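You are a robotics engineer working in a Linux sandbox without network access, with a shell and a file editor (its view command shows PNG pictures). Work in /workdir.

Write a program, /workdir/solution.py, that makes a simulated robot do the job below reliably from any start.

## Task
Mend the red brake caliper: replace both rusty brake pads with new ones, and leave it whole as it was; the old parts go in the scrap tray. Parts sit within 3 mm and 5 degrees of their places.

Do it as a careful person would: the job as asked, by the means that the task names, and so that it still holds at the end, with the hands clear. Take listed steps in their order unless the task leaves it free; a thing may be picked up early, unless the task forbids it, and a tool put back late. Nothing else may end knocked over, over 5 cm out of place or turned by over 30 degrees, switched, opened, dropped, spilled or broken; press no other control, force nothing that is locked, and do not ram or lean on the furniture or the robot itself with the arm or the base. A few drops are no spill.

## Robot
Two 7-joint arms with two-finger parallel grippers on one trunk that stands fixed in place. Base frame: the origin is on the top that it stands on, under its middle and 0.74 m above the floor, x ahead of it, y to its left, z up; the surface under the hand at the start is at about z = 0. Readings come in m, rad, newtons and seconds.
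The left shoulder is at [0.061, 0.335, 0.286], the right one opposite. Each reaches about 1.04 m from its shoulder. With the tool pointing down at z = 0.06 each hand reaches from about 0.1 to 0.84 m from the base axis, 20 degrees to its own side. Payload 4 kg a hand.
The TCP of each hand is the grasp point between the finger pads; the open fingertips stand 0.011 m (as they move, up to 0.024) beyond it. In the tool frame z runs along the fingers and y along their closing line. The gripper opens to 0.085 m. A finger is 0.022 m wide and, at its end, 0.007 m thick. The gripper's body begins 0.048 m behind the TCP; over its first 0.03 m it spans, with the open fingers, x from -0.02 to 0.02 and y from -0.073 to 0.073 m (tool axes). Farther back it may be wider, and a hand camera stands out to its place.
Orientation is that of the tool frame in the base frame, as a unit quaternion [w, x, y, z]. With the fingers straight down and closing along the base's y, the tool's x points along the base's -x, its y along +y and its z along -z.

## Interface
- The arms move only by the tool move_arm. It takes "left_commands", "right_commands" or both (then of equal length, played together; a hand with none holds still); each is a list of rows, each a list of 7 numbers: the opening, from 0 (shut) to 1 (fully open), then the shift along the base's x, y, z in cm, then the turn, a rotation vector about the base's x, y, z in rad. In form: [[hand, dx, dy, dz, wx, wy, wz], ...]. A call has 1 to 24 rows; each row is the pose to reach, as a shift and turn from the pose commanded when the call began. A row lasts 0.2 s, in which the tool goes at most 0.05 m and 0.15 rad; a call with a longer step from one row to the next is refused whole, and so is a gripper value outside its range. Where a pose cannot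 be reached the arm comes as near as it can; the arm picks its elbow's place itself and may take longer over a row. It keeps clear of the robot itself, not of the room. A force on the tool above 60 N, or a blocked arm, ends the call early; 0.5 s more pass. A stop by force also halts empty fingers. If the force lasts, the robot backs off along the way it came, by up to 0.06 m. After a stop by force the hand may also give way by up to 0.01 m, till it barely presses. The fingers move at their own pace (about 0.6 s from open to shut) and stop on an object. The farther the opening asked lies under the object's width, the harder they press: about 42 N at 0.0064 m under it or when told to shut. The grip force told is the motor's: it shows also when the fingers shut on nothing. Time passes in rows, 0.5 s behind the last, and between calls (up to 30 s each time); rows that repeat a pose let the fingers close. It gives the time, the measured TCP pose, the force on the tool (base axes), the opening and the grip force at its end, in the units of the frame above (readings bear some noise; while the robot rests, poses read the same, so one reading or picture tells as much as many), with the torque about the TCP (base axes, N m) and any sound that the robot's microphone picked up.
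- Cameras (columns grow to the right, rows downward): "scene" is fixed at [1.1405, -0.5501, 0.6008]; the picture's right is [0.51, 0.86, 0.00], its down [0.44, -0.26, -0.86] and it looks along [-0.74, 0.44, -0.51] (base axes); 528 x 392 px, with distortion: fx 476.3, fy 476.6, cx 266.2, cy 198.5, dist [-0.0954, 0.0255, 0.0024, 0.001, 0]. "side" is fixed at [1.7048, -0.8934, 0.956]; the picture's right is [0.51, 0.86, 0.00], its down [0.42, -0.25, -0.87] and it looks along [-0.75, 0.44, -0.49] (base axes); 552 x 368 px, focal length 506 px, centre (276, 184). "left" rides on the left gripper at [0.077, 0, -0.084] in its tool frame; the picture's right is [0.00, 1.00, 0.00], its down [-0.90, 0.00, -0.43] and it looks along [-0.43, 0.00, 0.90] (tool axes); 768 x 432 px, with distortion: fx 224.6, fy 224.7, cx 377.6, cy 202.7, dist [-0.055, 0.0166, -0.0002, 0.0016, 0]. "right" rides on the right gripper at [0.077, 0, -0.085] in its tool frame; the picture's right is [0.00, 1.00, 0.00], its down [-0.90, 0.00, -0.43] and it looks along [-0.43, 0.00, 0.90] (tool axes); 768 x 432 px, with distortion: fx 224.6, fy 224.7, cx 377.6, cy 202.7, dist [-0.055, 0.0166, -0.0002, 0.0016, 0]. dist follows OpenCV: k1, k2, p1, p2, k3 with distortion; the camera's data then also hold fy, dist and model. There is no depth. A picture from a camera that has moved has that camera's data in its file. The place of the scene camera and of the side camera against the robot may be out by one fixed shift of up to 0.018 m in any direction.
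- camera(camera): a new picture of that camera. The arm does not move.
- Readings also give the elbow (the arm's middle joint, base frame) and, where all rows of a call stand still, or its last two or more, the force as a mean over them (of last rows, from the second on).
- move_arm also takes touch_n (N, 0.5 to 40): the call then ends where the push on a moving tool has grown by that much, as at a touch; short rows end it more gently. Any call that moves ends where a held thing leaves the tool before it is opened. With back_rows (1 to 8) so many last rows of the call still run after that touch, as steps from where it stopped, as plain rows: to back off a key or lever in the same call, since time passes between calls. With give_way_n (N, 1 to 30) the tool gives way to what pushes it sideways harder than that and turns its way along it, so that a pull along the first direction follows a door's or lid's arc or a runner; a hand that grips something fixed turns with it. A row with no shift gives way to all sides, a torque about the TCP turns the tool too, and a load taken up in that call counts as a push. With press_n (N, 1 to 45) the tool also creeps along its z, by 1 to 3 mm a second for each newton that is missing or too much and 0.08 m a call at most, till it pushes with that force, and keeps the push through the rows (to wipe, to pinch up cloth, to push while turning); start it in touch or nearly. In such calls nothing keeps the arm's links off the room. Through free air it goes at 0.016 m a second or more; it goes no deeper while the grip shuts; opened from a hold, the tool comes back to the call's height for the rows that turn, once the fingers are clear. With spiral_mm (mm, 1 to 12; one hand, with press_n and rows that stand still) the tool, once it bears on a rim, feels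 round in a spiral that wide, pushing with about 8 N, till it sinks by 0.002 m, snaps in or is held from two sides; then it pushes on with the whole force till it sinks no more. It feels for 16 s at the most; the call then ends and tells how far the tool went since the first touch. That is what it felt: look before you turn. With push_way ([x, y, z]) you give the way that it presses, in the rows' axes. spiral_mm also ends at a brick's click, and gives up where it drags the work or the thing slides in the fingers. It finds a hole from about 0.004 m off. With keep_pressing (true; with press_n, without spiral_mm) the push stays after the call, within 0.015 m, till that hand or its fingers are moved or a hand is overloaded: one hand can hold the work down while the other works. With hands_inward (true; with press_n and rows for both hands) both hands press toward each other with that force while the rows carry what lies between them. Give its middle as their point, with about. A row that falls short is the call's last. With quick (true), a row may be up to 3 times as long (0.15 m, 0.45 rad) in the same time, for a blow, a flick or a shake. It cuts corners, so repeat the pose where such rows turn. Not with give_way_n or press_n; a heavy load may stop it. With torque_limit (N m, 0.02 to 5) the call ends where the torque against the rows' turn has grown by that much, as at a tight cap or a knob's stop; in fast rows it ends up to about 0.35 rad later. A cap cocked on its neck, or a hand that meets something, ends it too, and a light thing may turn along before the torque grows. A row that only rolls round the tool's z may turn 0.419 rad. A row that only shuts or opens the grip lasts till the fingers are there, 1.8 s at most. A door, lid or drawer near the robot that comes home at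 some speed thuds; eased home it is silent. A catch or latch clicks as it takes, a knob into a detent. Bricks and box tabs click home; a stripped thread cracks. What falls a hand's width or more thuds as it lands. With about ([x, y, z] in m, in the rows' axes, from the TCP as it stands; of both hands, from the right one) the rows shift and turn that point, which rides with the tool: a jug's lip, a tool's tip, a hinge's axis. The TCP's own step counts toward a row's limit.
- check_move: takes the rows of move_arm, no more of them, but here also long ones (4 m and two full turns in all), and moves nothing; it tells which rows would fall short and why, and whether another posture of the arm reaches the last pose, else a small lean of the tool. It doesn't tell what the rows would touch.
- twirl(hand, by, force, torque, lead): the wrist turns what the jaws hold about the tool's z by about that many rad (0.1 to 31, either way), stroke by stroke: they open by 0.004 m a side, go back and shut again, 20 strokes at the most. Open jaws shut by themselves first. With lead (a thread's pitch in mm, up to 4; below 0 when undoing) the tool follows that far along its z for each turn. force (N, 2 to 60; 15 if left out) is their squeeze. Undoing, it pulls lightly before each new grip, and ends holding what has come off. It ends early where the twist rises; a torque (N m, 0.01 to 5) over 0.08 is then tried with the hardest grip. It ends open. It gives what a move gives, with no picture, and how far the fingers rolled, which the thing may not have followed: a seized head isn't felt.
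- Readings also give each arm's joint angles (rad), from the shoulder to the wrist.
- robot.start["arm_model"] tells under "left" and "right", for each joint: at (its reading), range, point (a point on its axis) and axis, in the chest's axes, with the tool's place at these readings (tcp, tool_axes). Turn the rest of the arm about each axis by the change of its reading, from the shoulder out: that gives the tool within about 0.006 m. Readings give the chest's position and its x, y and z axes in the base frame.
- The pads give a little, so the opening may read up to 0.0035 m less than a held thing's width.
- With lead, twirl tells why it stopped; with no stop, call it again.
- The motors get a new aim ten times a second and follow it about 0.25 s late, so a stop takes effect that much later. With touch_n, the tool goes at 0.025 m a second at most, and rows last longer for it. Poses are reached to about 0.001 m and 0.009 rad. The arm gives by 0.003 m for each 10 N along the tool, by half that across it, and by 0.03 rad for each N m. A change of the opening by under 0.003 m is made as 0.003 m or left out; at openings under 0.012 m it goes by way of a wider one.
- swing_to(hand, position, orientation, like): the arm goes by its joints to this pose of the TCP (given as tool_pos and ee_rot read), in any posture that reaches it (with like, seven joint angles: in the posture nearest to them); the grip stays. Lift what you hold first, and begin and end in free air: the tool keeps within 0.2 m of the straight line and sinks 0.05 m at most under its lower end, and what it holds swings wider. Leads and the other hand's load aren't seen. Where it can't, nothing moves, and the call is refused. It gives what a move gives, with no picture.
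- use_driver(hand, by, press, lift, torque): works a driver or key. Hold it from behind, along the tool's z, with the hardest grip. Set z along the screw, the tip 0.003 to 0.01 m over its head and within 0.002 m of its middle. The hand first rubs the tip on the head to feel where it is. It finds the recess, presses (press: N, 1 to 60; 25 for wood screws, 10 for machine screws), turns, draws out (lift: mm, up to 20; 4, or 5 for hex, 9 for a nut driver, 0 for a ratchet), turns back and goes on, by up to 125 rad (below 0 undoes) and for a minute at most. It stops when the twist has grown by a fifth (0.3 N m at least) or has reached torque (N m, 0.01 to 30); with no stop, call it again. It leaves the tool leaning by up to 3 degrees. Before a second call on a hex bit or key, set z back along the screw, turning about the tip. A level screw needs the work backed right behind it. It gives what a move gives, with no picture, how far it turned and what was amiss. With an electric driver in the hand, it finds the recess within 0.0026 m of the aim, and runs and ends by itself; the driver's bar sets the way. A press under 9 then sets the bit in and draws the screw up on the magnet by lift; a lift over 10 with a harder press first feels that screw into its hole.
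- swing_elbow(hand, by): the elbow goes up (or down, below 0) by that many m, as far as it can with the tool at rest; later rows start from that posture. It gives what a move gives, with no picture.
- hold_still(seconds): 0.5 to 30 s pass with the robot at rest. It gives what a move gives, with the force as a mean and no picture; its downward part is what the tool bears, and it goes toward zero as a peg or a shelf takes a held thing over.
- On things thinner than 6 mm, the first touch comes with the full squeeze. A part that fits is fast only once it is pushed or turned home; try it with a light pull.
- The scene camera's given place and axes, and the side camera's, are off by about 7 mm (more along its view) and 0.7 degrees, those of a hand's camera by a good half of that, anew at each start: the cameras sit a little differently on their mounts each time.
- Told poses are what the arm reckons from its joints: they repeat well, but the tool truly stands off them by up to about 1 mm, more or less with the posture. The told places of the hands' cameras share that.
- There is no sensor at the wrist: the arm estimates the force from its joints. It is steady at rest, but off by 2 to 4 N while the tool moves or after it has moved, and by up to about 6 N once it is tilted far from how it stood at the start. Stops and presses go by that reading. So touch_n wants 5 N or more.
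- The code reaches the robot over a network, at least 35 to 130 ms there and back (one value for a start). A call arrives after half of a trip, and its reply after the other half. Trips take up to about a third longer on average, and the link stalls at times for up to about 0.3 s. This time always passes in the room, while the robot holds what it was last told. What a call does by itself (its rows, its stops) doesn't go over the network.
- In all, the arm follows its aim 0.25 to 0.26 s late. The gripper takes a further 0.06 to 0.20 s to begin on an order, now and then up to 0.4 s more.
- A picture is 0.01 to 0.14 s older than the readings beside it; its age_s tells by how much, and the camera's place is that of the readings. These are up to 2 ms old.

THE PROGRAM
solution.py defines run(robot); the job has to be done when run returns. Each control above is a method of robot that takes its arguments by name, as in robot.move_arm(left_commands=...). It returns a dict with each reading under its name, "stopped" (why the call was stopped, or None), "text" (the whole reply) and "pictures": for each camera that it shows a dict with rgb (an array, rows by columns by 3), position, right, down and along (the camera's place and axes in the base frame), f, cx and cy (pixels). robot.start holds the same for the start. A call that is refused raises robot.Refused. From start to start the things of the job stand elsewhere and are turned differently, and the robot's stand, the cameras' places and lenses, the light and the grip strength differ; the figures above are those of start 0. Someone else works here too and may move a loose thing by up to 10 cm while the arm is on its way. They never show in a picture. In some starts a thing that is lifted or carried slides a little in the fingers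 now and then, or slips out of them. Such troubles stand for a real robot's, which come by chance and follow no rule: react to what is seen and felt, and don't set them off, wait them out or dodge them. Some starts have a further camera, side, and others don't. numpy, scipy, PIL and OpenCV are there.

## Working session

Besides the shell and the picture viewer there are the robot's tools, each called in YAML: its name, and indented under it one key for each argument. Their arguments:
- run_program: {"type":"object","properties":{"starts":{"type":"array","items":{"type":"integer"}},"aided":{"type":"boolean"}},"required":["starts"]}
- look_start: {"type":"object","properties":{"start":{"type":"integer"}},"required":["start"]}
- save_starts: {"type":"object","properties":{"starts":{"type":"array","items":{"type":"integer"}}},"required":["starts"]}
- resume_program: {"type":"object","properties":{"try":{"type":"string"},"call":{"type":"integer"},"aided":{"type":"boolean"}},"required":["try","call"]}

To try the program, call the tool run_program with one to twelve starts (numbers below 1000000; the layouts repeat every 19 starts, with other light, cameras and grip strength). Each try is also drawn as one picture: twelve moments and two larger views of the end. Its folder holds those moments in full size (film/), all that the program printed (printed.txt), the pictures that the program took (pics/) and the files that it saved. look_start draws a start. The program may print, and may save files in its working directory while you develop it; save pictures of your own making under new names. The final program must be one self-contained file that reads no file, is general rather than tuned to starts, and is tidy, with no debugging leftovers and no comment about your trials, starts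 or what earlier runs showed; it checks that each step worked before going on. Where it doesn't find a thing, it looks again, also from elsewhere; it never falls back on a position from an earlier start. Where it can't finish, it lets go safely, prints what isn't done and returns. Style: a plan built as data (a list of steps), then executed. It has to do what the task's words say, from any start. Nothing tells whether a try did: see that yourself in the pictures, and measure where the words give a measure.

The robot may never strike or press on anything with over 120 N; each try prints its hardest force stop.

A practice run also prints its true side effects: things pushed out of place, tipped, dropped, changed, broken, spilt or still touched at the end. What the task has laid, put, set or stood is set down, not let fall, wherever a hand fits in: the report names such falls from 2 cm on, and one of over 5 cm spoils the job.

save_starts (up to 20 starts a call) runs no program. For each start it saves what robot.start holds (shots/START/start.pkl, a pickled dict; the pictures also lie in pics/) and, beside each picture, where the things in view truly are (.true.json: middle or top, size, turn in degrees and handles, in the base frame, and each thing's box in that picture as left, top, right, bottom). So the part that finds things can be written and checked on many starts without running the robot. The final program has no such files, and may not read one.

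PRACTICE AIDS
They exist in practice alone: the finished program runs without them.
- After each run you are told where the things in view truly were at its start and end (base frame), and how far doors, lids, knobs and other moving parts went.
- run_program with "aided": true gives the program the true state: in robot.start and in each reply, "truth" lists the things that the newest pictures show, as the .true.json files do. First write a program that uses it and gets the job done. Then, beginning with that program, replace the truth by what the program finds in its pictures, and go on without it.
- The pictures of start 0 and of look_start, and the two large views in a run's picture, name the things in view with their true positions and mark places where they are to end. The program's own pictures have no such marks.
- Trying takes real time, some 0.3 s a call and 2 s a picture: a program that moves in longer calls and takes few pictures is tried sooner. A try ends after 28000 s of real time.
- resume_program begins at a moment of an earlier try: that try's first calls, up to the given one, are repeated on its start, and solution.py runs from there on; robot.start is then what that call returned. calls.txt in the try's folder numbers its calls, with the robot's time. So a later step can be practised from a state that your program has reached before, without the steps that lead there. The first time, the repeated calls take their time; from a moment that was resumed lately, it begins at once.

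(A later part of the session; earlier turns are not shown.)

```bash
cd /workdir && cat src/g_job.py
```

```text
# ------------------------------------------------------------------------------------------ job

LENS_PLAY = 4, 4, 8, 0.008, 0.008, 0.008

# How well the pictures bear out a pose.
Sight = namedtuple("Sight", "merit pose")


class Job:
    """What is known of the bench, and the steps of the repair."""

    def __init__(self, robot):
        self.robot, self.worker = robot, None
        self.hands = [Hand(robot, side) for side in ("left", "right")]
        self.caliper, self.rack = Thing("caliper", caliper_shape()), Thing("rack", rack_shape())
        self.tray = Thing("scrap tray", tray_shape())
        self.parts = {part.name: part for part in (
            Clip("clip"), Spring("spring"), Pin("first pin"), Pin("second pin"), Pad("first old pad", "rust", 8),
            Pad("second old pad", "rust", 8), Pad("first new pad", "blue", 15), Pad("second new pad", "blue", 15))}
        body = Thing("robot", body_shape([hand.shoulder for hand in self.hands]), np.eye(4))
        self.bench = Bench(body, [self.caliper, self.rack, self.tray, *self.parts.values()])

    # Finding the furniture

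    def survey(self):
        """Finds the caliper, the rack and the tray, and learns how the hand camera sits on its mount."""
        for hand in self.hands:
            hand.move(raised(hand.aim, max(0, 420 - hand.aim[2, 3])))
        views = next(filter(None, map(self.overview, self.sightings())), None)
        if not views:
            raise GiveUp("the caliper was not found")
        self.bench.learn(views)
        self.find_stand(self.tray, views)
        loaded = Thing("rack", rack_shape() + [solid.moved(slot) for slot in RACK_SLOTS for solid in pad_shape("blue", 15)])
        self.find_stand(loaded, views)
        self.rack.pose = loaded.pose
        slots = sorted((self.rack.pose @ slot for slot in RACK_SLOTS), key=lambda slot: norm(slot[:3, 3] - self.worker.hand.shoulder))
        self.parts["first new pad"].pose, self.parts["second new pad"].pose = slots
        self.bench.learn(views)
        close = self.worker.look(apply(self.caliper.pose, (0, 0, 70)), 165, 4, self.caliper)
        clip, merits = self.parts["clip"], []
        for _ in range(2):
            self.caliper.pose = self.caliper.pose @ turn("z", 180)
            self.fill_seats()
            merits.append(search(clip, close, self.bench.others(clip), [clip.seat], np.eye(3), FLAT)[1])
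        self.caliper.pose = self.caliper.pose @ turn("z", 180 * (merits[0] > merits[1]))
        self.fill_seats()
        if self.calibrate(views + close, (6, 4, 3, 2, 2)) < 0.45:
            raise GiveUp("the caliper does not look as expected")
        self.fill_seats()
        self.bench.learn(views + close)

    def sightings(self):
        """Places where the caliper may stand, from one camera after the other."""
        for name in ("scene", *self.robot.start["pictures"]):
            view = View(self.robot.camera(camera=name)["pictures"][name])
            view.tones -= view.wood()
            for pose in self.bench.patches(self.caliper, np.nan_to_num(self.bench.paint(view, "red", 60), nan=1), 2):
                if min(norm(pose[:2, 3] - hand.shoulder[:2]) for hand in self.hands) < 700:
                    yield pose

    def overview(self, guess):
        """Looks at a place from high up with the nearer arm; gives the views if the caliper is there."""
        hand, idle = sorted(self.hands, key=lambda hand: norm(guess[:2, 3] - hand.shoulder[:2]))
        self.worker = Worker(hand, self.bench)
        idle.swing(shift(400, idle.shoulder[1], 420) @ turn("z", 180) @ DOWN)
        hand.swing(shift(400, hand.shoulder[1], 380) @ turn("z", 180) @ DOWN)
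        views = self.worker.look(guess[:3, 3] + (0, 0, 40), 430, 3)
        guesses = [shift(x, y) @ guess @ turn("z", yaw) for x, y in itertools.product(range(-60, 61, 20), repeat=2)
                   for yaw in range(0, 180, 15)]
        if views:
            search(self.caliper, views, [], guesses, np.eye(3), 8 * FLAT)
            starts = [self.caliper.pose @ turn("z", yaw) for yaw in (0, 90)]
            self.caliper.pose = max(starts, key=lambda start: refine(
                Thing("trial", self.caliper.solids, start), list(map(copy, views)), [], start, 8 * FLAT, LENS_PLAY, (8, 6, 4, 3))[0])
            if self.calibrate(views, (8, 6, 4, 3)) > 0.5:
                return views
        self.caliper.pose = None

    def calibrate(self, views, reaches):
        fit, move = refine(self.caliper, views, self.bench.others(self.caliper), self.caliper.pose, 8 * FLAT, LENS_PLAY, reaches)
        self.worker.lens = self.worker.lens @ move
        return fit

    def fill_seats(self):
        seats = {"clip": shift(-41, 0, 106), "spring": shift(z=84), "first pin": shift(2, -PIN_Y, PIN_Z),
                 "second pin": shift(2, PIN_Y, PIN_Z)}
        for name, yaw in (("first", 180), ("second", 0)):
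            seats[name + " old pad"] = seats[name + " new pad"] = turn("z", yaw) @ shift(-26, 0, 40)
        for name, part in self.parts.items():
            part.seat = self.caliper.pose @ seats[name]
            part.pose = part.pose if "new" in name else part.seat

    def find_stand(self, thing, views):
        """Finds the rack or the tray as a gap in the bench's wood; looks from other places if need be."""
        for offset in (-300, 0), (300, 0), (0, -200), (0, 200), None:
            thing.pose, others, results = None, self.bench.others(thing), []
            for patch in self.bench.patches(thing, ~(self.bench.wood | self.bench.footprints(others))):
                spins = [patch @ turn("z", yaw) for yaw in range(0, 360, 30)]
                match = search(thing, views, others, spins, np.eye(3), 8 * FLAT)[1]
                results.append((match * best_fit(thing, views, others, scatter(thing.pose), 5 * FLAT), thing.pose))
            merit, pose = max(results, key=lambda result: result[0])
            thing.pose = pose if merit > 0.3 else None
            if merit > 0.3:
                return
            if offset:
                views = views + self.worker.look(apply(self.caliper.pose, (*offset, 0)), 420, 1)
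                self.bench.learn(views)
        raise GiveUp(f"the {thing.name} was not found")

    def track_tray(self, views):
        """Follows the tray if it has been moved, and tells whether it has stayed in its place."""
        tray, before, contents = self.tray, self.tray.pose, self.in_tray()
        for attempt in range(4):
            if attempt:
                views = self.worker.look(apply(before, tray.middle), 260 + 50 * attempt, 2, tray)
                guesses = [shift(x, y) @ before @ turn("z", yaw) for x, y in itertools.product(range(-140, 141, 20), repeat=2)
                           for yaw in range(-75, 76, 15)]
                search(tray, views, self.bench.others(tray, *contents), guesses, np.eye(3), 8 * FLAT, self.bench.is_bare)
            if self.refit_tray(views):
                break
        else:
            raise GiveUp("the scrap tray was lost from sight")
        stayed = norm(apply(before, tray.corners) - apply(tray.pose, tray.corners), axis=1).max() < 10
        for part in () if stayed else contents:
            part.pose = tray.pose @ inv(before) @ part.pose
        return stayed

    def refit_tray(self, views):
        """Fits the tray to the views if they show it about where it is believed to be, and tells whether they do."""
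        tray, before = self.tray, self.tray.pose
        seen = best_fit(tray, views, self.bench.others(tray), scatter(before), 4 * FLAT) > 0.45
        tray.pose = tray.pose if seen else before
        return seen

    def in_tray(self):
        return [part for part in self.parts.values() if part is not self.worker.held and self.is_scrapped(part)]

    # Finding the parts

    def find(self, part, sides):
        """Looks from so many sides where the part should be, then around there, then all over the bench."""
        expected, under, look = part.pose, part.centre * (1, 1, 0), self.worker.look
        if self.measure(part, look(part.centre, 170, sides, part)):
            return
        elsewhere = [(thing.centre, 400, 2000) for thing in (self.caliper, self.rack, self.tray)]
        for place, distance, within in (under, 280, 170), (under, 420, 2000), *elsewhere:
            part.pose, views = expected, look(place, distance, 3, part)
            hints = self.hints(part, views, within)
            for _ in range(3):
                merit, part.pose = self.spot(part, views, hints)
                if merit == -np.inf:
                    break
                hints = hints[norm(hints[:, :2] - part.centre[:2], axis=1) > part.radius]
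                if self.measure(part, look(part.centre, 170, 4, part)):
                    return
        raise GiveUp(f"the {part.name} was not found")

    def hints(self, part, views, within):
        """Places around the part where the views show its colour, and nothing else accounts for that."""
        self.refit_tray(views)
        evidence = (Evidence(view, part, self.bench.others(part), part.centre[None], within, self.bench.is_bare) for view in views)
        hints = np.vstack([np.zeros((0, 6)), *(e.hints(60) for e in evidence)])
        hints = hints[np.unique(np.rint(hints[:, :3] / 8), axis=0, return_index=True)[1]]
        return hints[norm(hints[:, :2] - part.centre[:2], axis=1) < within + part.radius]

    def spot(self, part, views, hints):
        """The merit and the pose of the part where it best explains the views, lying in some way at one of the hints."""
        others, is_bare, results = self.bench.others(part), self.bench.is_bare, [Sight(-np.inf, part.pose)]
        for lie in part.lies if len(hints) else ():
            places = hints[:, :3] + hints[:, 3:] * (1, 1, 0) * apply(lie, part.middle)[2]
            guesses = [shift(*place) @ turn("z", yaw) @ lie for place in places for yaw in range(0, 360, 20)]
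            search(part, views, others, guesses, np.eye(3), FREE * (8, 8, 8, 10, 10, 10), is_bare)
            if search(part, views, others, part.doubles(), np.eye(3), FREE * (4, 4, 4, 6, 6, 6), is_bare)[0] > 0.08:
                results.append(self.judge(part, views, [part.pose]))
        return max(results, key=lambda result: result.merit)

    def measure(self, part, views):
        """Fits the part to close views, and tells whether they bear that out."""
        others, fittings, believed, is_bare = self.bench.others(part), part.fittings(), part.pose, self.bench.is_bare
        if isinstance(part, Pin) and fittings:
            gain = search(part, views, others, fittings, part.seat[:3, :3], ALONG + SLACK, is_bare)[0]
            if best_fit(part, views, others, [part.pose], ALONG + SLACK, part.seat[:3, :3], (3, 2, 2)) + 2 * gain > 0.85:
                part.pose = part.seat @ shift((inv(part.seat) @ part.pose)[0, 3])
                return True
        landings = [self.bench.landing(part, pose, 40) for pose, tilt in part.toppled() if tilt < 65]
        search(part, views, others, [believed, *(pose for pose in landings if pose is not None)], np.eye(3), 4 * FREE, is_bare)
        sight = self.judge(part, views, [part.pose, believed, *fittings[:1]])
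        if sight.merit < max(1.3, part.MERIT + 0.6) and not part.is_seated():
            part.pose = believed
            sight = max(sight, self.spot(part, views, self.hints(part, views, 70)), key=lambda result: result.merit)
        part.pose = min((sight.pose @ twin for twin in part.TWINS), key=lambda twin: norm(gap(twin, believed)[3:]))
        return sight.merit > (0.5 if part.is_seated() else part.MERIT)

    def judge(self, part, views, starts):
        """Fits the part freely, then to its seat or onto what it lies on if it is near."""
        others, is_bare = self.bench.others(part), self.bench.is_bare
        fit = best_fit(part, views, others, starts, 2 * FREE)
        free, (level, tilt) = part.pose, part.toppled()[0]
        landing = self.bench.landing(part, level, 6)
        if part.is_seated():
            part.pose = part.seat
        elif tilt < 15 and landing is not None:
            search(part, views, others, [landing], np.eye(3), 2 * FLAT, is_bare)
            resting = best_fit(part, views, others, [part.pose], 2 * FLAT, reaches=(3, 2, 2)) + 0.15
            fit, part.pose = (resting, part.pose) if resting > fit else (fit, free)
        sinking = apply(raised(part.pose, -np.arange(40)), part.hull)
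        borne = self.bench.clearance(sinking, others, hilly=False).min(1) < 0.5
        adrift = max(-sinking[0, :, 2].min(), np.argmax([*borne, True]), 4) - 4
        gain = search(part, views, others, [part.pose], np.eye(3), 0 * FREE, is_bare)[0]
        return Sight(fit + 2 * gain - adrift / 6, part.pose)

    def is_out(self, part):
        """Whether the part lies low, beside the caliper."""
        points = apply(inv(self.caliper.pose) @ part.pose, part.hull)
        return points[:, 2].min() < 8 and np.abs(points[:, :2]).max(1).min() > 70

    def is_scrapped(self, part):
        points = apply(inv(self.tray.pose) @ part.pose, part.hull)
        return np.all(np.abs(points[:, :2]) < (87, 67)) and points[:, 2].min() < 15

    def is_seated(self, part):
        return part.is_seated()

    # Moving the parts

    def take(self, part, grip):
        """Picks the part up; if it lies loose, after a last look at it from just above."""
        worker, planned = self.worker, part.pose
        if worker.held:
            return
        if not part.is_seated():
            worker.hand.opening = Hand.WIDE
            worker.go(hover(part.pose @ grip.pose))
            views, others = [worker.picture()], self.bench.others(part)
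            search(part, views, others, [planned], np.eye(3), 6 * FLAT, self.bench.is_bare)
            if best_fit(part, views, others, [planned, part.pose], 3 * FLAT) < 0.35 or not part.is_at(planned, 6, 8):
                raise Mishap(f"the {part.name} is not where it was")
            part.pose = planned
        worker.grasp(part, grip)
        worker.lift()

    def put_aside(self, part):
        """Sets the part on a free bit of the bench, as near as can be to lying ready to be fitted."""
        worker, ready = self.worker, part.rests[0]
        grips = [worker.grip] if worker.held else list(worker.reachable(part, part.pose, part.grips))
        fitting = [grip._replace(cost=choice.cost) for grip, sitting in part.bench_grips([ready], 75)
                   if grip.exact and (choice := worker.pair(part, [sitting], *part.targets()))]
        righting = [grip for grip, _ in part.bench_grips([ready, *part.leans], 50)]
        stages = (fitting, ready), *itertools.product((righting, part.grips[:60]), part.lies)

        def is_handy(goal):
            jogs = [shift(*goal[:3, 3] + (x, y, 0)) @ turn("z", x * y / 9) @ frame(goal[:3, :3]) for x in (-6, 6) for y in (-6, 6)]
            offers = (worker.reachable(part, jog, wanted) for jog in jogs)
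            return (all(worker.pair(part, offer, *part.targets()) if wanted is fitting else any(offer) for offer in offers)
                    and len(worker.viewpoints(goal[:3, 3], 170, 2, part)) == 2)

        if not worker.held:
            part.been.append(part.centre)
        for wanted, rest in stages if grips else ():
            goals, costs = self.bench.spots(part, rest, self.caliper.centre, worker.hand.shoulder)
            if not wanted or not len(goals):
                continue
            costs += np.min([grip.cost + worker.hand.strain(goals @ grip.pose) for grip in wanted], 0)
            costs += sum(3 * (norm(goals[:, :2, 3] - place[:2], axis=1) < 40) for place in part.been)
            choice = worker.pair(part, grips, goals[:, None], costs, True, is_handy)
            if choice:
                self.take(part, choice.grip)
                worker.go(hover(choice.goal @ worker.grip.pose))
                return worker.set_down(choice.goal)
        self.drag(part)

    def drag(self, part):
        """Puts the shut fingers on a loose part that they cannot get around, and draws it toward open bench."""
        worker, hand = self.worker, self.worker.hand
        ways = np.array([[shift(*way * share) @ part.pose for share in (1, 0.6, 0.3)] for way in ring((0, 0), 45, 24)])
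        costs = -self.bench.clearance(apply(raised(ways, 3), part.hull), self.bench.others(part), 40).min(-1).sum(-1) / 3
        choice = not worker.held and part.centre[2] < 45 and worker.choose(part, part.touches(), ways, costs)
        worker.expect(choice, f"there is no way to move the {part.name}")
        hand.opening, start = 0, part.pose @ choice.grip.pose
        worker.go(hover(start))
        worker.feel(back(start), start @ shift(z=8), force=6, pace=3)
        hand.move(choice.goal @ inv(part.pose) @ hand.aim, pace=5, press_n=8)
        part.pose = choice.goal
        worker.expect(hand.move(hover(hand.pose), pace=10))

    def scrap(self, pad):
        """Leans the pad into a clear part of the tray and lets it slide off the fingers."""
        worker, goals, costs = self.worker, [], []
        if not worker.held:
            self.track_tray(worker.look(self.tray.centre, 230, 1, self.tray))
        for x, y, yaw, side in itertools.product(range(-40, 41, 10), (-12, 0, 12), range(0, 360, 30), SIDES):
            flat = shift(x, y, 4) @ turn("z", yaw) @ pad.rests[1 + (side < 0)]
            margin = (np.array([81, 61]) - np.abs(apply(flat, pad.corners)[:, :2])).min()
            crowding = sum(max(0, 80 - norm(apply(self.tray.pose, (x, y, 5)) - other.centre)) for other in self.in_tray())
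            for lean in (0, 45, 55) if margin > 4 else ():
                goals.append([self.tray.pose @ raised(flat, 2) @ turn("y", -side * lean)])
                costs.append(max(0, 12 - margin) / 5 + crowding / 10 + (40 - abs(x)) / 20 + (lean > 45))
        choice = worker.choose(pad, pad.grips, goals, costs, True)
        if not choice:
            return self.put_aside(pad)
        self.take(pad, choice.grip)
        worker.go(hover(choice.goal @ worker.grip.pose))
        if self.track_tray([worker.picture()]):
            worker.set_down(choice.goal)

    def fetch(self, part):
        """Takes the part so that it can be fitted and gives the goal; else sets it down for a new grip."""
        worker = self.worker
        choice = (not worker.held or worker.grip.exact) and worker.choose(part, [grip for grip in part.grips if grip.exact], *part.targets())
        if not choice:
            return self.put_aside(part)
        self.take(part, choice.grip)
        return choice.goal

    def fit(self, part):
        """Lowers a pad, the spring or the clip into its seat, shifting it a little when it catches."""
        worker, hand, entry = self.worker, self.worker.hand, part.ENTRY
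        goal = self.fetch(part)
        if goal is None:
            return

        def tool(offset):
            return shift(*part.seat[:3, :3] @ (np.array(offset) + (*trim, 0))) @ goal @ worker.grip.pose

        def height():
            return (hand.pose @ inv(worker.grip.pose))[2, 3] - goal[2, 3]

        for attempt, trim in enumerate(itertools.islice(part.trims, entry.tries)):
            worker.feel(tool(entry.way[0]), force=20) if attempt else worker.go(tool(entry.way[0]))
            hand.settle(tool(entry.way[0]))
            if not worker.feel(*map(tool, entry.way[1:]), pace=3):
                continue
            hand.settle(tool(entry.way[-1]))
            hand.heard = ""
            worker.feel(tool((*entry.way[-1][:2], -5)), force=8, pace=2.5)
            if entry.force and height() < entry.entered and "snap" not in hand.heard:
                worker.feel(tool((*entry.way[-1][:2], -14)), force=entry.force, pace=2)
            if entry.sound in hand.heard and height() < entry.landed:
                worker.expect(hand.move(raised(hand.pose, 0.5)))
                return worker.release()
        worker.grip = worker.grip._replace(exact=False)
        raise Mishap(f"the {part.name} does not go in")

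    def work(self, pin, end, by_head):
        """Grips a pin that is in its hole, and twists it along till it stands out by so much."""
        worker, out = self.worker, pin.stand_out()
        station, width, lead, swing = (51 - np.clip(min(out, end), 0, 4), 11, 7, 17) if by_head else (23.5, 6, 12, 11)
        choice = worker.choose(pin, pin.grips_at(station, width), [pin.stroke(out, end, swing)])
        worker.expect(choice, f"the {pin.name} is out of reach")
        worker.grasp(pin, choice.grip)
        worker.twist(pin.seat, end - out, lead, swing)

    def draw(self, pin):
        """Twists the pin out, first by its head, then with the fingers behind the head."""
        worker, out = self.worker, pin.stand_out()
        if out is not None and out < 28:
            self.work(pin, 34, by_head=True)
            return worker.release()
        if out is not None:
            self.work(pin, 98, by_head=False)
            if pin.stand_out() is not None:
                return worker.release()
            pin.unroll(-worker.hand.pose[:3, 2])
            worker.grip = worker.grip._replace(pose=inv(pin.pose) @ worker.hand.pose, rise=7, exact=False)
            worker.lift()
        self.put_aside(pin)

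    def insert(self, pin):
        """Starts the pin in its hole; one that is in it is pushed on, or twisted if pushing did not do."""
        worker, out = self.worker, pin.stand_out()
        if out is None:
            return self.start(pin)
        if out > pin.pushed_from - 3:
            pin.pushed_from = np.inf
            self.work(pin, max(out - 30, 0) - 0.5, by_head=True)
            return worker.release()
        pin.pushed_from = out
        knuckles = [grip._replace(pose=grip.pose @ shift(y=2), opening=0) for grip in pin.grips_at(68, 0, depth=18)]
        choice = worker.choose(pin, knuckles, [pin.stroke(out, -7, 0)])
        worker.expect(choice, f"the {pin.name} is out of reach")
        worker.hand.opening = 0
        worker.go(hover(pin.pose @ choice.grip.pose))
        worker.approach(pin.pose @ choice.grip.pose)
        worker.shove(pin.seat, out + 5)
        pin.pose = pin.seat
        worker.expect(worker.hand.move(hover(worker.hand.aim), pace=10))

    def start(self, pin):
        """Feels the tip into the hole, and twists the pin in till the hole bears it."""
        worker, hand = self.worker, self.worker.hand
        goal = self.fetch(pin)
        if goal is None:
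            return
        worker.go(raised(goal, 10) @ worker.grip.pose)
        for z, y in itertools.islice(pin.trims, 6):
            before = shift(*pin.seat[:3, :3] @ (0, y, z)) @ goal
            worker.feel(before @ worker.grip.pose, force=25)
            hand.settle(before @ worker.grip.pose)
            worker.feel(before @ shift(-20) @ worker.grip.pose, force=7, pace=2)
            if (inv(pin.seat) @ pin.pose)[0, 3] < 86.7:
                worker.twist(pin.pose, 48 - (inv(pin.seat) @ pin.pose)[0, 3], 7, 14)
                slides = [pin.pose @ shift(slide) for slide in range(0, 41, 2)]
                search(pin, [worker.picture()], self.bench.others(pin), slides, pin.pose[:3, :3], SLACK)
                if (inv(pin.seat) @ pin.pose)[0, 3] < 72:
                    pin.pushed_from = np.inf
                    return worker.release()
                break
        worker.feel(goal @ worker.grip.pose, force=40)
        worker.grip = worker.grip._replace(exact=False)
        raise Mishap(f"the {pin.name} does not go in")

    # Running the plan

    def perform(self, step):
        """Looks and acts in turn till the part is seen to be where the step wants it."""
        part, worker, trouble = self.parts[step.part], self.worker, None
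        for _ in range(24):
            try:
                worker.unwind()
                if not worker.held:
                    self.find(part, 4 if trouble else 2)
                    if step.is_done(self, part):
                        return
                step.act(self, part)
            except Mishap as mishap:
                trouble = mishap
                self.recover()
        raise GiveUp(trouble or f"the {part.name} did not stay in place")

    def recover(self):
        """Gets the hand clear after a mishap. It keeps a load that it still has, unless that is stuck."""
        worker, hand = self.worker, self.worker.hand
        part, up = worker.held, raised(hand.aim, np.clip(180 - hand.aim[2, 3], 0, 70))
        stuck = isinstance(part, Pin) and part.stand_out() is not None
        if part and (stuck or not worker.is_holding() or not hand.move(up, pace=8, touch_n=25)):
            hand.jaws(worker.grip.opening)
            worker.held, landing = None, self.bench.landing(part, part.pose, part.centre[2])
            part.pose = part.pose if stuck or landing is None else landing
        if not hand.move(up, pace=8, touch_n=15) and not hand.stopped:
            hand.swing(worker.home())

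    def withdraw(self):
        """Sets down whatever is still held, if need be right where it is, and takes the hand away."""
        worker, hand = self.worker, self.worker.hand
        for _ in range(3):
            try:
                if worker.held:
                    self.put_aside(worker.held)
                hand.opening = Hand.WIDE
                return worker.go(worker.home())
            except (Mishap, self.robot.Refused):
                self.recover()
        if worker.held:
            start = hand.aim
            hand.move(raised(start, -start[2, 3]), touch_n=8)
            hand.jaws(worker.grip.opening)
            hand.move(start, pace=10)


Step = namedtuple("Step", "words part act is_done")

PLAN = [
    Step("pull the clip off", "clip", Job.put_aside, Job.is_out),
    Step("draw the first pin", "first pin", Job.draw, Job.is_out),
    Step("draw the second pin", "second pin", Job.draw, Job.is_out),
    Step("lift the spring off", "spring", Job.put_aside, Job.is_out),
    Step("scrap the first old pad", "first old pad", Job.scrap, Job.is_scrapped),
    Step("scrap the second old pad", "second old pad", Job.scrap, Job.is_scrapped),
    Step("fit the first new pad", "first new pad", Job.fit, Job.is_seated),
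    Step("fit the second new pad", "second new pad", Job.fit, Job.is_seated),
    Step("put the spring back", "spring", Job.fit, Job.is_seated),
    Step("push the first pin home", "first pin", Job.insert, Job.is_seated),
    Step("push the second pin home", "second pin", Job.insert, Job.is_seated),
    Step("snap the clip on", "clip", Job.fit, Job.is_seated),
]


def run(robot):
    job, remaining = Job(robot), list(PLAN)
    try:
        job.survey()
        while remaining:
            job.perform(remaining[0])
            remaining.pop(0)
        print("Both pads are replaced and the caliper is whole again.")
    except (GiveUp, Mishap, robot.Refused) as reason:
        print(f"Stopped, because {reason}. Not done: {'; '.join(step.words for step in remaining)}.")
    finally:
        if job.worker:
            job.withdraw()
```

```bash
cd /workdir && cat dev/mock2.py dev/mockall.sh; cat dev/hooks.py; ls runs | tail -40
```

```text
# run:part:step:calls -> measures the part, then plays the step with ideal physics
exec(open('/workdir/dev/lib.py').read())
np.set_printoptions(precision=1,suppress=True,linewidth=190)
_search=search
def mock(job,steps,verbose=True):
    w=job.worker; hand=w.hand
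    S=dict(rows=0,bad=0,w=0,worst=99)
    def play(poses,**k):
        P=np.array(poses); a=hand.posture(P); room=np.minimum(a-hand.limits[:,0],hand.limits[:,1]-a); room[:,3]=np.minimum(room[:,3],a[:,3]-0.1)
        if room.min()<0: print('      UNREACHABLE',P[room.min(1).argmin()][:3,3],a[room.min(1).argmin()])
        m=job.bench.clearance(apply(P,hand_points(round(hand.width))),[job.bench.body]).min()
        if m<-12: print('      mast/hill',m,P[-1][:3,3])
        if w.held and P[:,2,3].max()>S.get('top',(0,))[0]: S['top']=(round(P[:,2,3].max()),w.held.name.replace(' ','_'),*P[P[:,2,3].argmax()][:2,3].round())
        S['rows']+=len(poses); hand.aim=hand.pose=poses[-1]; hand.angles=a[-1]; hand.width=max(hand.opening,S['w']); hand.heard='snap'; return True
    hand.play=play; hand.swing=lambda g:play([g]); hand.opening=85
    g0=w.grasp
    def grasp(part,grip): S['w']=grip.width; g0(part,grip)
    w.grasp=grasp; w.picture=lambda:None; globals()['search']=lambda *a:(1,1); hand.is_wound=lambda:False; job.track_tray=lambda v:True
    r0=w.release
    def release(): w.expect(); r0(); S['w']=0
    w.release=release
    def set_down(goal):
        p=w.held; hand.move(goal@w.grip.pose); w.release(); p.pose=p.toppled()[0][0] if 'old' not in p.name else goal@turn('y',np.degrees(np.arcsin(goal[2,2]))*-np.sign(goal[2,0]))
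        p.pose=raised(p.pose,-apply(p.pose,p.corners)[:,2].min()+3*('old' in p.name))
    w.set_down=set_down
    f0=w.feel
    def feel(*g,**k):
        r=f0(*g,**k); p=w.held
        if p is not None and p.seat is not None and p.is_at(p.seat,16,5) and p.pose[2,3]<p.seat[2,3]-1: hand.move(raised(hand.aim,p.seat[2,3]-p.pose[2,3])); w.expect()
        return r
    w.feel=feel
    def shove(ax,d): hand.move(ax@shift(-d)@inv(ax)@hand.aim)
    w.shove=shove
    def find(p,sides):
        n=len(w.look(p.centre,170,2,p))
        if n<2: print('      views',n)
        if isinstance(p,Pin): p.unroll()
        if p.is_seated(): p.pose=p.seat
    job.find=find
    def take(part,grip):
        if not w.held: w.grasp(part,grip); w.lift()
    job.take=take; c0=w.pair
    def choose(part,*a,**k):
        t=time.time(); r=c0(part,*a,**k)
        if sys._getframe(1).f_code.co_name not in ('choose','put_aside') or len(a)==3 and sys._getframe(1).f_code.co_name=='put_aside': return r
        if not r: print('   none %.0fs'%(time.time()-t))
        elif verbose:
            A=(w.held.pose if w.held else part.pose)@r[0].pose; B=r[1]@r[0].pose
            print('   grip',r[0].pose[:3,3],'w',r[0].width,'c %.1f'%r[0].cost,'z',A[:3,2],'goal',r[1][:3,3],'z',B[:3,2],'strain %.1f'%hand.strain(B),'%.1fs'%(time.time()-t))
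        return r
    w.pair=choose; t0=time.time()
    for step in steps:
        print(step.words)
        try: job.perform(step)
        except GiveUp as e: print('GIVE UP',step.words,e); break
    print('cpu %.0f'%(time.time()-t0),*S.get('top',()))
_rec=Job.recover
def recover(j):
    print('   MISHAP',sys.exc_info()[1]); j.n=getattr(j,'n',0)+1
    if j.n>2: raise GiveUp('mock')
    _rec(j)
Job.recover=recover
for a in sys.argv[1:]:
    if ':' not in a:
        d=pickle.load(open(f'/workdir/runs/{a}/step0.pkl','rb')); _jobs.clear(); job,v=load(a,[c for c in calls(a) if c>d['calls']][1]); print('##',a,int(a.split('start')[1])%19); mock(job,PLAN); continue
    run,name,ks,cs=a.split(':')[:4]; run=run if '_' in run else '028_start'+run; cs=[int(c) for c in cs.split(',')]; _jobs.clear(); search=_search
    vs=[load(run,x)[1] for x in cs]; job=load(run,cs[0])[0]; p=job.parts[name]; job.worker.held=None
    ok=job.measure(p,vs); t=true(vs[0],p); print('##',a,ok,p.centre,'err',t and p.centre-1e3*np.array(t['centre']),'ypr',Rotation.from_matrix(p.pose[:3,:3]).as_euler('ZYX',True))
    mock(job,[PLAN[int(k)] for k in ks.split(',')])
#!/bin/bash
cd /workdir
(timeout 560 python3 -u dev/mock2.py 028_start133 027_start115 027_start116 026_start3 027_start118 026_start5 028_start139 027_start121 026_start8 > /tmp/a.txt 2>&1 & timeout 560 python3 -u dev/mock2.py 026_start9 026_start10 028_start144 027_start126 027_start127 028_start147 026_start15 027_start130 027_start132 > /tmp/b.txt 2>&1; wait)
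cat /tmp/a.txt /tmp/b.txt | awk '/^##/{printf "\n%s ",$3} /^[a-z]/{step=$0} /^pull the clip/{getline; if($1=="none"){printf "NONE "; getline}; sub(/.*goal/,""); sub(/ z .*strain/,""); printf "%s",$0} /none|UNREACH|mast|GIVE|views|Error|MISHAP/{printf " | %s: %s %s",substr(step,length(step)-13),$1,substr($2,1,5)} /w 20/&&step~/snap/{printf " | clip c %s",$(NF-17)=="c"?$(NF-16):substr($0,index($0," c ")+3,3)} /^cpu/{printf " | %s",$0}' | sed -E 's/ +/ /g' | cut -c1-260; echo


# ---- dev hooks
import pickle, time, traceback, os
import warnings; warnings.filterwarnings("ignore", message="Gimbal")
np.set_printoptions(precision=1, suppress=True, linewidth=200)
_LOG = open("log.txt", "w"); _S = dict(calls=0, t=0, truth=[], pics=0, job=None, depth=0)
def log(*a):
    print(f"{_S['calls']:4d} {_S['t']:6.1f} " + "  " * _S['depth'] + " ".join(f"{x:.2f}" if isinstance(x, (float, np.floating)) else str(x) for x in a), file=_LOG, flush=True)
class Spy:
    def __init__(s, robot, start): s.r, s.start, s.Refused = robot, start, robot.Refused
    def __getattr__(s, name):
        if name.startswith('__'): raise AttributeError(name)
        def call(**k):
            try: r = getattr(s.r, name)(**k)
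            except s.Refused as e: log("REFUSED", name, str(e)[:200]); raise
            _S['calls'] += 1; _S['t'] = r.get('time_s', _S['t'])
            if name == 'camera':
                t = r.get('truth') or []; _S['truth'] = t['things'] if isinstance(t, dict) else t; _S['pics'] += 1
            side = 'left' if 'left_commands' in k or k.get('hand') == 'left' else 'right'
            extra = [l[:150] for l in r['text'].split('\n') if 'heard' in l or 'out of reach' in l or 'refus' in l]
            stop = r['stopped'] or ''
            if (stop or extra) and name != 'camera':
                log("  !", name, 1000 * np.array(r[side + '_tool_pos']), np.array(r[side + '_force']), f"touch {k.get('touch_n')}" if 'asked' in stop else stop[:110], *extra)
            return r
        return call
_NAMES = {'clip': 'pin clip', 'spring': 'cross spring', 'pin': 'pad pin', 'old pad': 'rusty brake pad', 'new pad': 'new brake pad', 'scrap tray': 'scrap tray'}
def terr(p):
    name = [v for k, v in _NAMES.items() if p.name.endswith(k)]
    ts = [t for t in _S['truth'] if name and t['name'] == name[0]]
    if not ts or p.pose is None: return ''
    t = min(ts, key=lambda t: norm(1e3 * np.array(t['centre']) - p.centre))
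    return f"err {p.centre - 1e3 * np.array(t['centre'])} true yaw {t['yaw']} tilt {t['tilt']}"
def show(p):
    if p.pose is None: return 'None'
    s = f"{p.centre} ypr {Rotation.from_matrix(p.pose[:3, :3]).as_euler('ZYX', True)}"
    if getattr(p, 'seat', None) is not None and norm(p.seat[:3, 3] - p.pose[:3, 3]) < 110: s += f" seat {(inv(p.seat) @ p.pose)[:3, 3]}"
    return s + ' ' + terr(p)
def trace(cls, name, after=None, before=None):
    f = getattr(cls, name)
    def g(self, *a, **k):
        if before: before(self, *a)
        _S['depth'] += bool(before); t0 = time.process_time()
        try: r = f(self, *a, **k)
        except (Mishap, GiveUp) as e:
            if not getattr(e, 'logged', 0): log("MISHAP in", name, e); e.logged = 1
            raise
        finally: _S['depth'] -= bool(before)
        if after: after(self, r, *a)
        if time.process_time() - t0 > 12 and not before: log("slow", name, time.process_time() - t0)
        return r
    setattr(cls, name, g)
def state(job):
    w = job.worker
    return dict(poses={t.name: (t.pose, getattr(t, 'seat', None)) for t in job.bench.things}, lens=w.lens, wood=w.wood, side=w.hand.side, aim=w.hand.aim,
                opening=w.hand.opening, held=w.held and w.held.name, grip=w.grip and tuple(w.grip), calls=_S['calls'], pose=w.hand.pose, width=w.hand.width, angles=w.hand.angles,
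                maps=[np.packbits(job.bench.wood), np.packbits(job.bench.free)])
def restore(job, d):
    for t in job.bench.things: t.pose, t.seat = d['poses'].get(t.name, (t.pose, None))
    b = job.bench; b.wood = np.unpackbits(d['maps'][0]).reshape(b.free.shape) > 0; b.learn([])
    hand = [h for h in job.hands if h.side == d['side']][0]; w = job.worker = Worker(hand, b)
    w.lens, w.wood, hand.aim, hand.opening, w.held, w.grip = d['lens'], d['wood'], d['aim'], d['opening'], job.parts.get(d['held']), d['grip'] and Grip(*d['grip'])
    hand.pose, hand.width, hand.angles = d['pose'], d['width'], d['angles']
def _picture(self):
    p = self.robot.camera(camera=self.side)["pictures"][self.side]
    if _S['job'] and _S['job'].worker:
        os.makedirs('v', exist_ok=True)
        pickle.dump(dict(p, rgb=cv2.imencode('.png', p['rgb'])[1].ravel(), state=state(_S['job']), truth=_S['truth']), open(f"v/{_S['calls']:04d}.pkl", 'wb'))
    return p
Hand.picture = _picture
_best_fit, _search = best_fit, search
def best_fit(thing, *a, **k):
    r = _best_fit(thing, *a, **k); log("  fit", thing.name, r, show(thing)); return r
def search(thing, *a, **k):
    r = _search(thing, *a, **k); log("  search", thing.name, *r, show(thing)); return r
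def _step(job, step):
    log("=====", step.words, 'cpu', time.process_time(), 'pics', _S['pics']); pickle.dump(state(job), open(f"step{[s.words for s in PLAN].index(step.words)}.pkl", 'wb'))
def _choice(w, r, part, *a):
    if not r: return log("choose: none")
    tool = r[1] @ r[0].pose
    log("choose grip", r[0].pose[:3, 3], r[0].pose[:3, 2] * 10, 'w', r[0].width, 'cost', r[0].cost, 'goal', r[1][:3, 3], 'tool z', tool[:3, 2] * 10, 'q', w.hand.posture(tool))
trace(Job, 'perform', before=_step)
trace(Job, 'calibrate', lambda j, r, *a: log("calibrate", r, show(j.caliper), gap(np.eye(4), j.worker.lens) * [1, 1, 1, 57, 57, 57]))
trace(Job, 'measure', lambda j, r, p, v: log("measure", p.name, r, show(p)))
trace(Job, 'recover', before=lambda j: log("recover"))
trace(Job, 'find', before=lambda j, p, n: log("find", p.name))
trace(Worker, 'choose', _choice)
trace(Worker, 'pair', lambda w, r, p, *a: len(a) == 5 and _choice(w, r, p))
trace(Job, 'drag', before=lambda j, p: log('drag', p.name))
trace(Worker, 'grasp', lambda w, r, p, g: log("grasped", p.name, w.hand.pose[:3, 3], 'w', w.hand.width, 'q', w.hand.angles))
trace(Worker, 'release', before=lambda w: log("release", w.held.name, show(w.held).split(' err')[0], w.hand.force))
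trace(Worker, 'twist', lambda w, r, ax, d, *a: log("twist", d, '->', r, w.hand.force))
trace(Worker, 'shove', lambda w, r, ax, d: log("shove", d, (inv(ax) @ w.hand.pose)[:3, 3], w.hand.force))
trace(Job, 'judge', lambda j, r, *a: log("  judge", r[0]))
_feel = Worker.feel
def feel(w, *g, **k):
    r = _feel(w, *g, **k)
    if not r and w.held and w.held.seat is not None and norm(w.held.pose[:3, 3] - w.held.seat[:3, 3]) < 120: log("felt", w.held.name, (inv(w.held.seat) @ w.held.pose)[:3, 3], k.get('force'))
    return r
Worker.feel = feel
_shove = Worker.shove
def shove(w, ax, d):
    move = w.hand.move
    def m(*g, **k): r = move(*g, **k); log("   shoving", (inv(ax) @ w.hand.pose)[:3, 3], w.hand.force @ ax[:3, :3]); return r
    w.hand.move = m
    try: _shove(w, ax, d)
    finally: del w.hand.move
Worker.shove = shove
for _n in ('start', 'fit', 'take', 'put_aside', 'scrap', 'draw', 'insert'):
    for _k, _s in enumerate(PLAN):
        if _s.act is getattr(Job, _n): PLAN[_k] = _s._replace(act=lambda j, p, _n=_n: getattr(j, _n)(p))
    trace(Job, _n)
trace(Worker, 'go'); trace(Worker, 'viewpoints'); trace(Job, 'spot')
import sys
_LINES = set()
def _line(code, n):
    if code.co_filename.endswith('solution.py'): _LINES.add(n)
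    return sys.monitoring.DISABLE
try:
    sys.monitoring.use_tool_id(3, 'cov'); sys.monitoring.register_callback(3, sys.monitoring.events.LINE, _line); sys.monitoring.set_events(3, sys.monitoring.events.LINE)
except Exception as e: log('no coverage', e)
_play, _lift = Hand.play, Worker.lift
def lift(w):
    r = _S['rng']; _S['drop'] = None
    if r.random() < DROPS and _S.get('drops', 0) < 6 and w.held.name != _S.get('dropped'):
        _S['drop'] = r.uniform(15, 68) if r.random() < 0.5 else r.uniform(75, 220); _S['from'] = w.hand.pose[:3, 3]; _S['what'] = w.held
    return _lift(w)
def play(hand, poses, **o):
    w = _S['job'] and _S['job'].worker
    if w and w.hand is hand and w.held and _S.get('drop') is not None and w.held is _S['what']:
        far = [k for k, p in enumerate(poses) if norm(p[:3, 3] - _S['from']) > _S['drop']]
        if far:
            if not _play(hand, poses[:far[0] + 1], **o): return False
            _S['drop'] = None; _S['drops'] = _S.get('drops', 0) + 1; _S['dropped'] = w.held.name; log('INJECTED DROP', w.held.name, hand.pose[:3, 3])
            hand.opening = min(w.grip.width + 10, 85); _play(hand, [hand.aim] * 5); hand.opening = 0; _play(hand, [hand.aim])
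            hand.stopped = 'injected'; hand.text += ' left the tool'; return False
    if not (w and w.held): _S['drop'] = None
    return _play(hand, poses, **o)
Hand.play, Worker.lift = play, lift
_init, _survey, _run = Job.__init__, Job.survey, run
def _new_init(self, robot): _init(self, robot); _S['job'] = self
Job.__init__ = _new_init
def run(robot):
    global PLAN
    start = robot.start
    if 'arm_model' not in start:
        d = pickle.load(open(f"/workdir/{RESUME[0]}/step{RESUME[1]}.pkl", 'rb')); start = pickle.load(open(f"/workdir/{RESUME[0]}/start.pkl", 'rb'))
        _S['calls'] = d['calls']; Job.survey = lambda job: restore(job, d); done = PLAN[:RESUME[1]]
        _perform = Job.perform; Job.perform = lambda job, step: None if step in done and not _S.get('on') else (_S.update(on=1), _perform(job, step))
    pickle.dump({k: v for k, v in start.items()}, open('start.pkl', 'wb'))
    _S['rng'] = np.random.default_rng(int(start['pictures']['scene']['rgb'].astype(int).sum()) + SEED)
    if UNTIL is not None: PLAN = PLAN[:UNTIL]
    try: _run(Spy(robot, start))
    except Exception: log(traceback.format_exc()); print(traceback.format_exc()[-900:])
    pickle.dump(_LINES, open('lines.pkl', 'wb'))
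    log("end cpu", time.process_time(), 'pics', _S['pics'])
024_start3
024_start6
025_start1
025_start11
025_start15
025_start3
025_start6
025_start8
026_start10
026_start15
026_start3
026_start5
026_start8
026_start9
027_start115
027_start116
027_start118
027_start119
027_start121
027_start122
027_start126
027_start127
027_start130
027_start132
028_start133
028_start134
028_start139
028_start141
028_start144
028_start147
028_start148
028_start151
029_start152
029_start153
029_start157
029_start158
029_start161
029_start166
029_start167
029_start169
```

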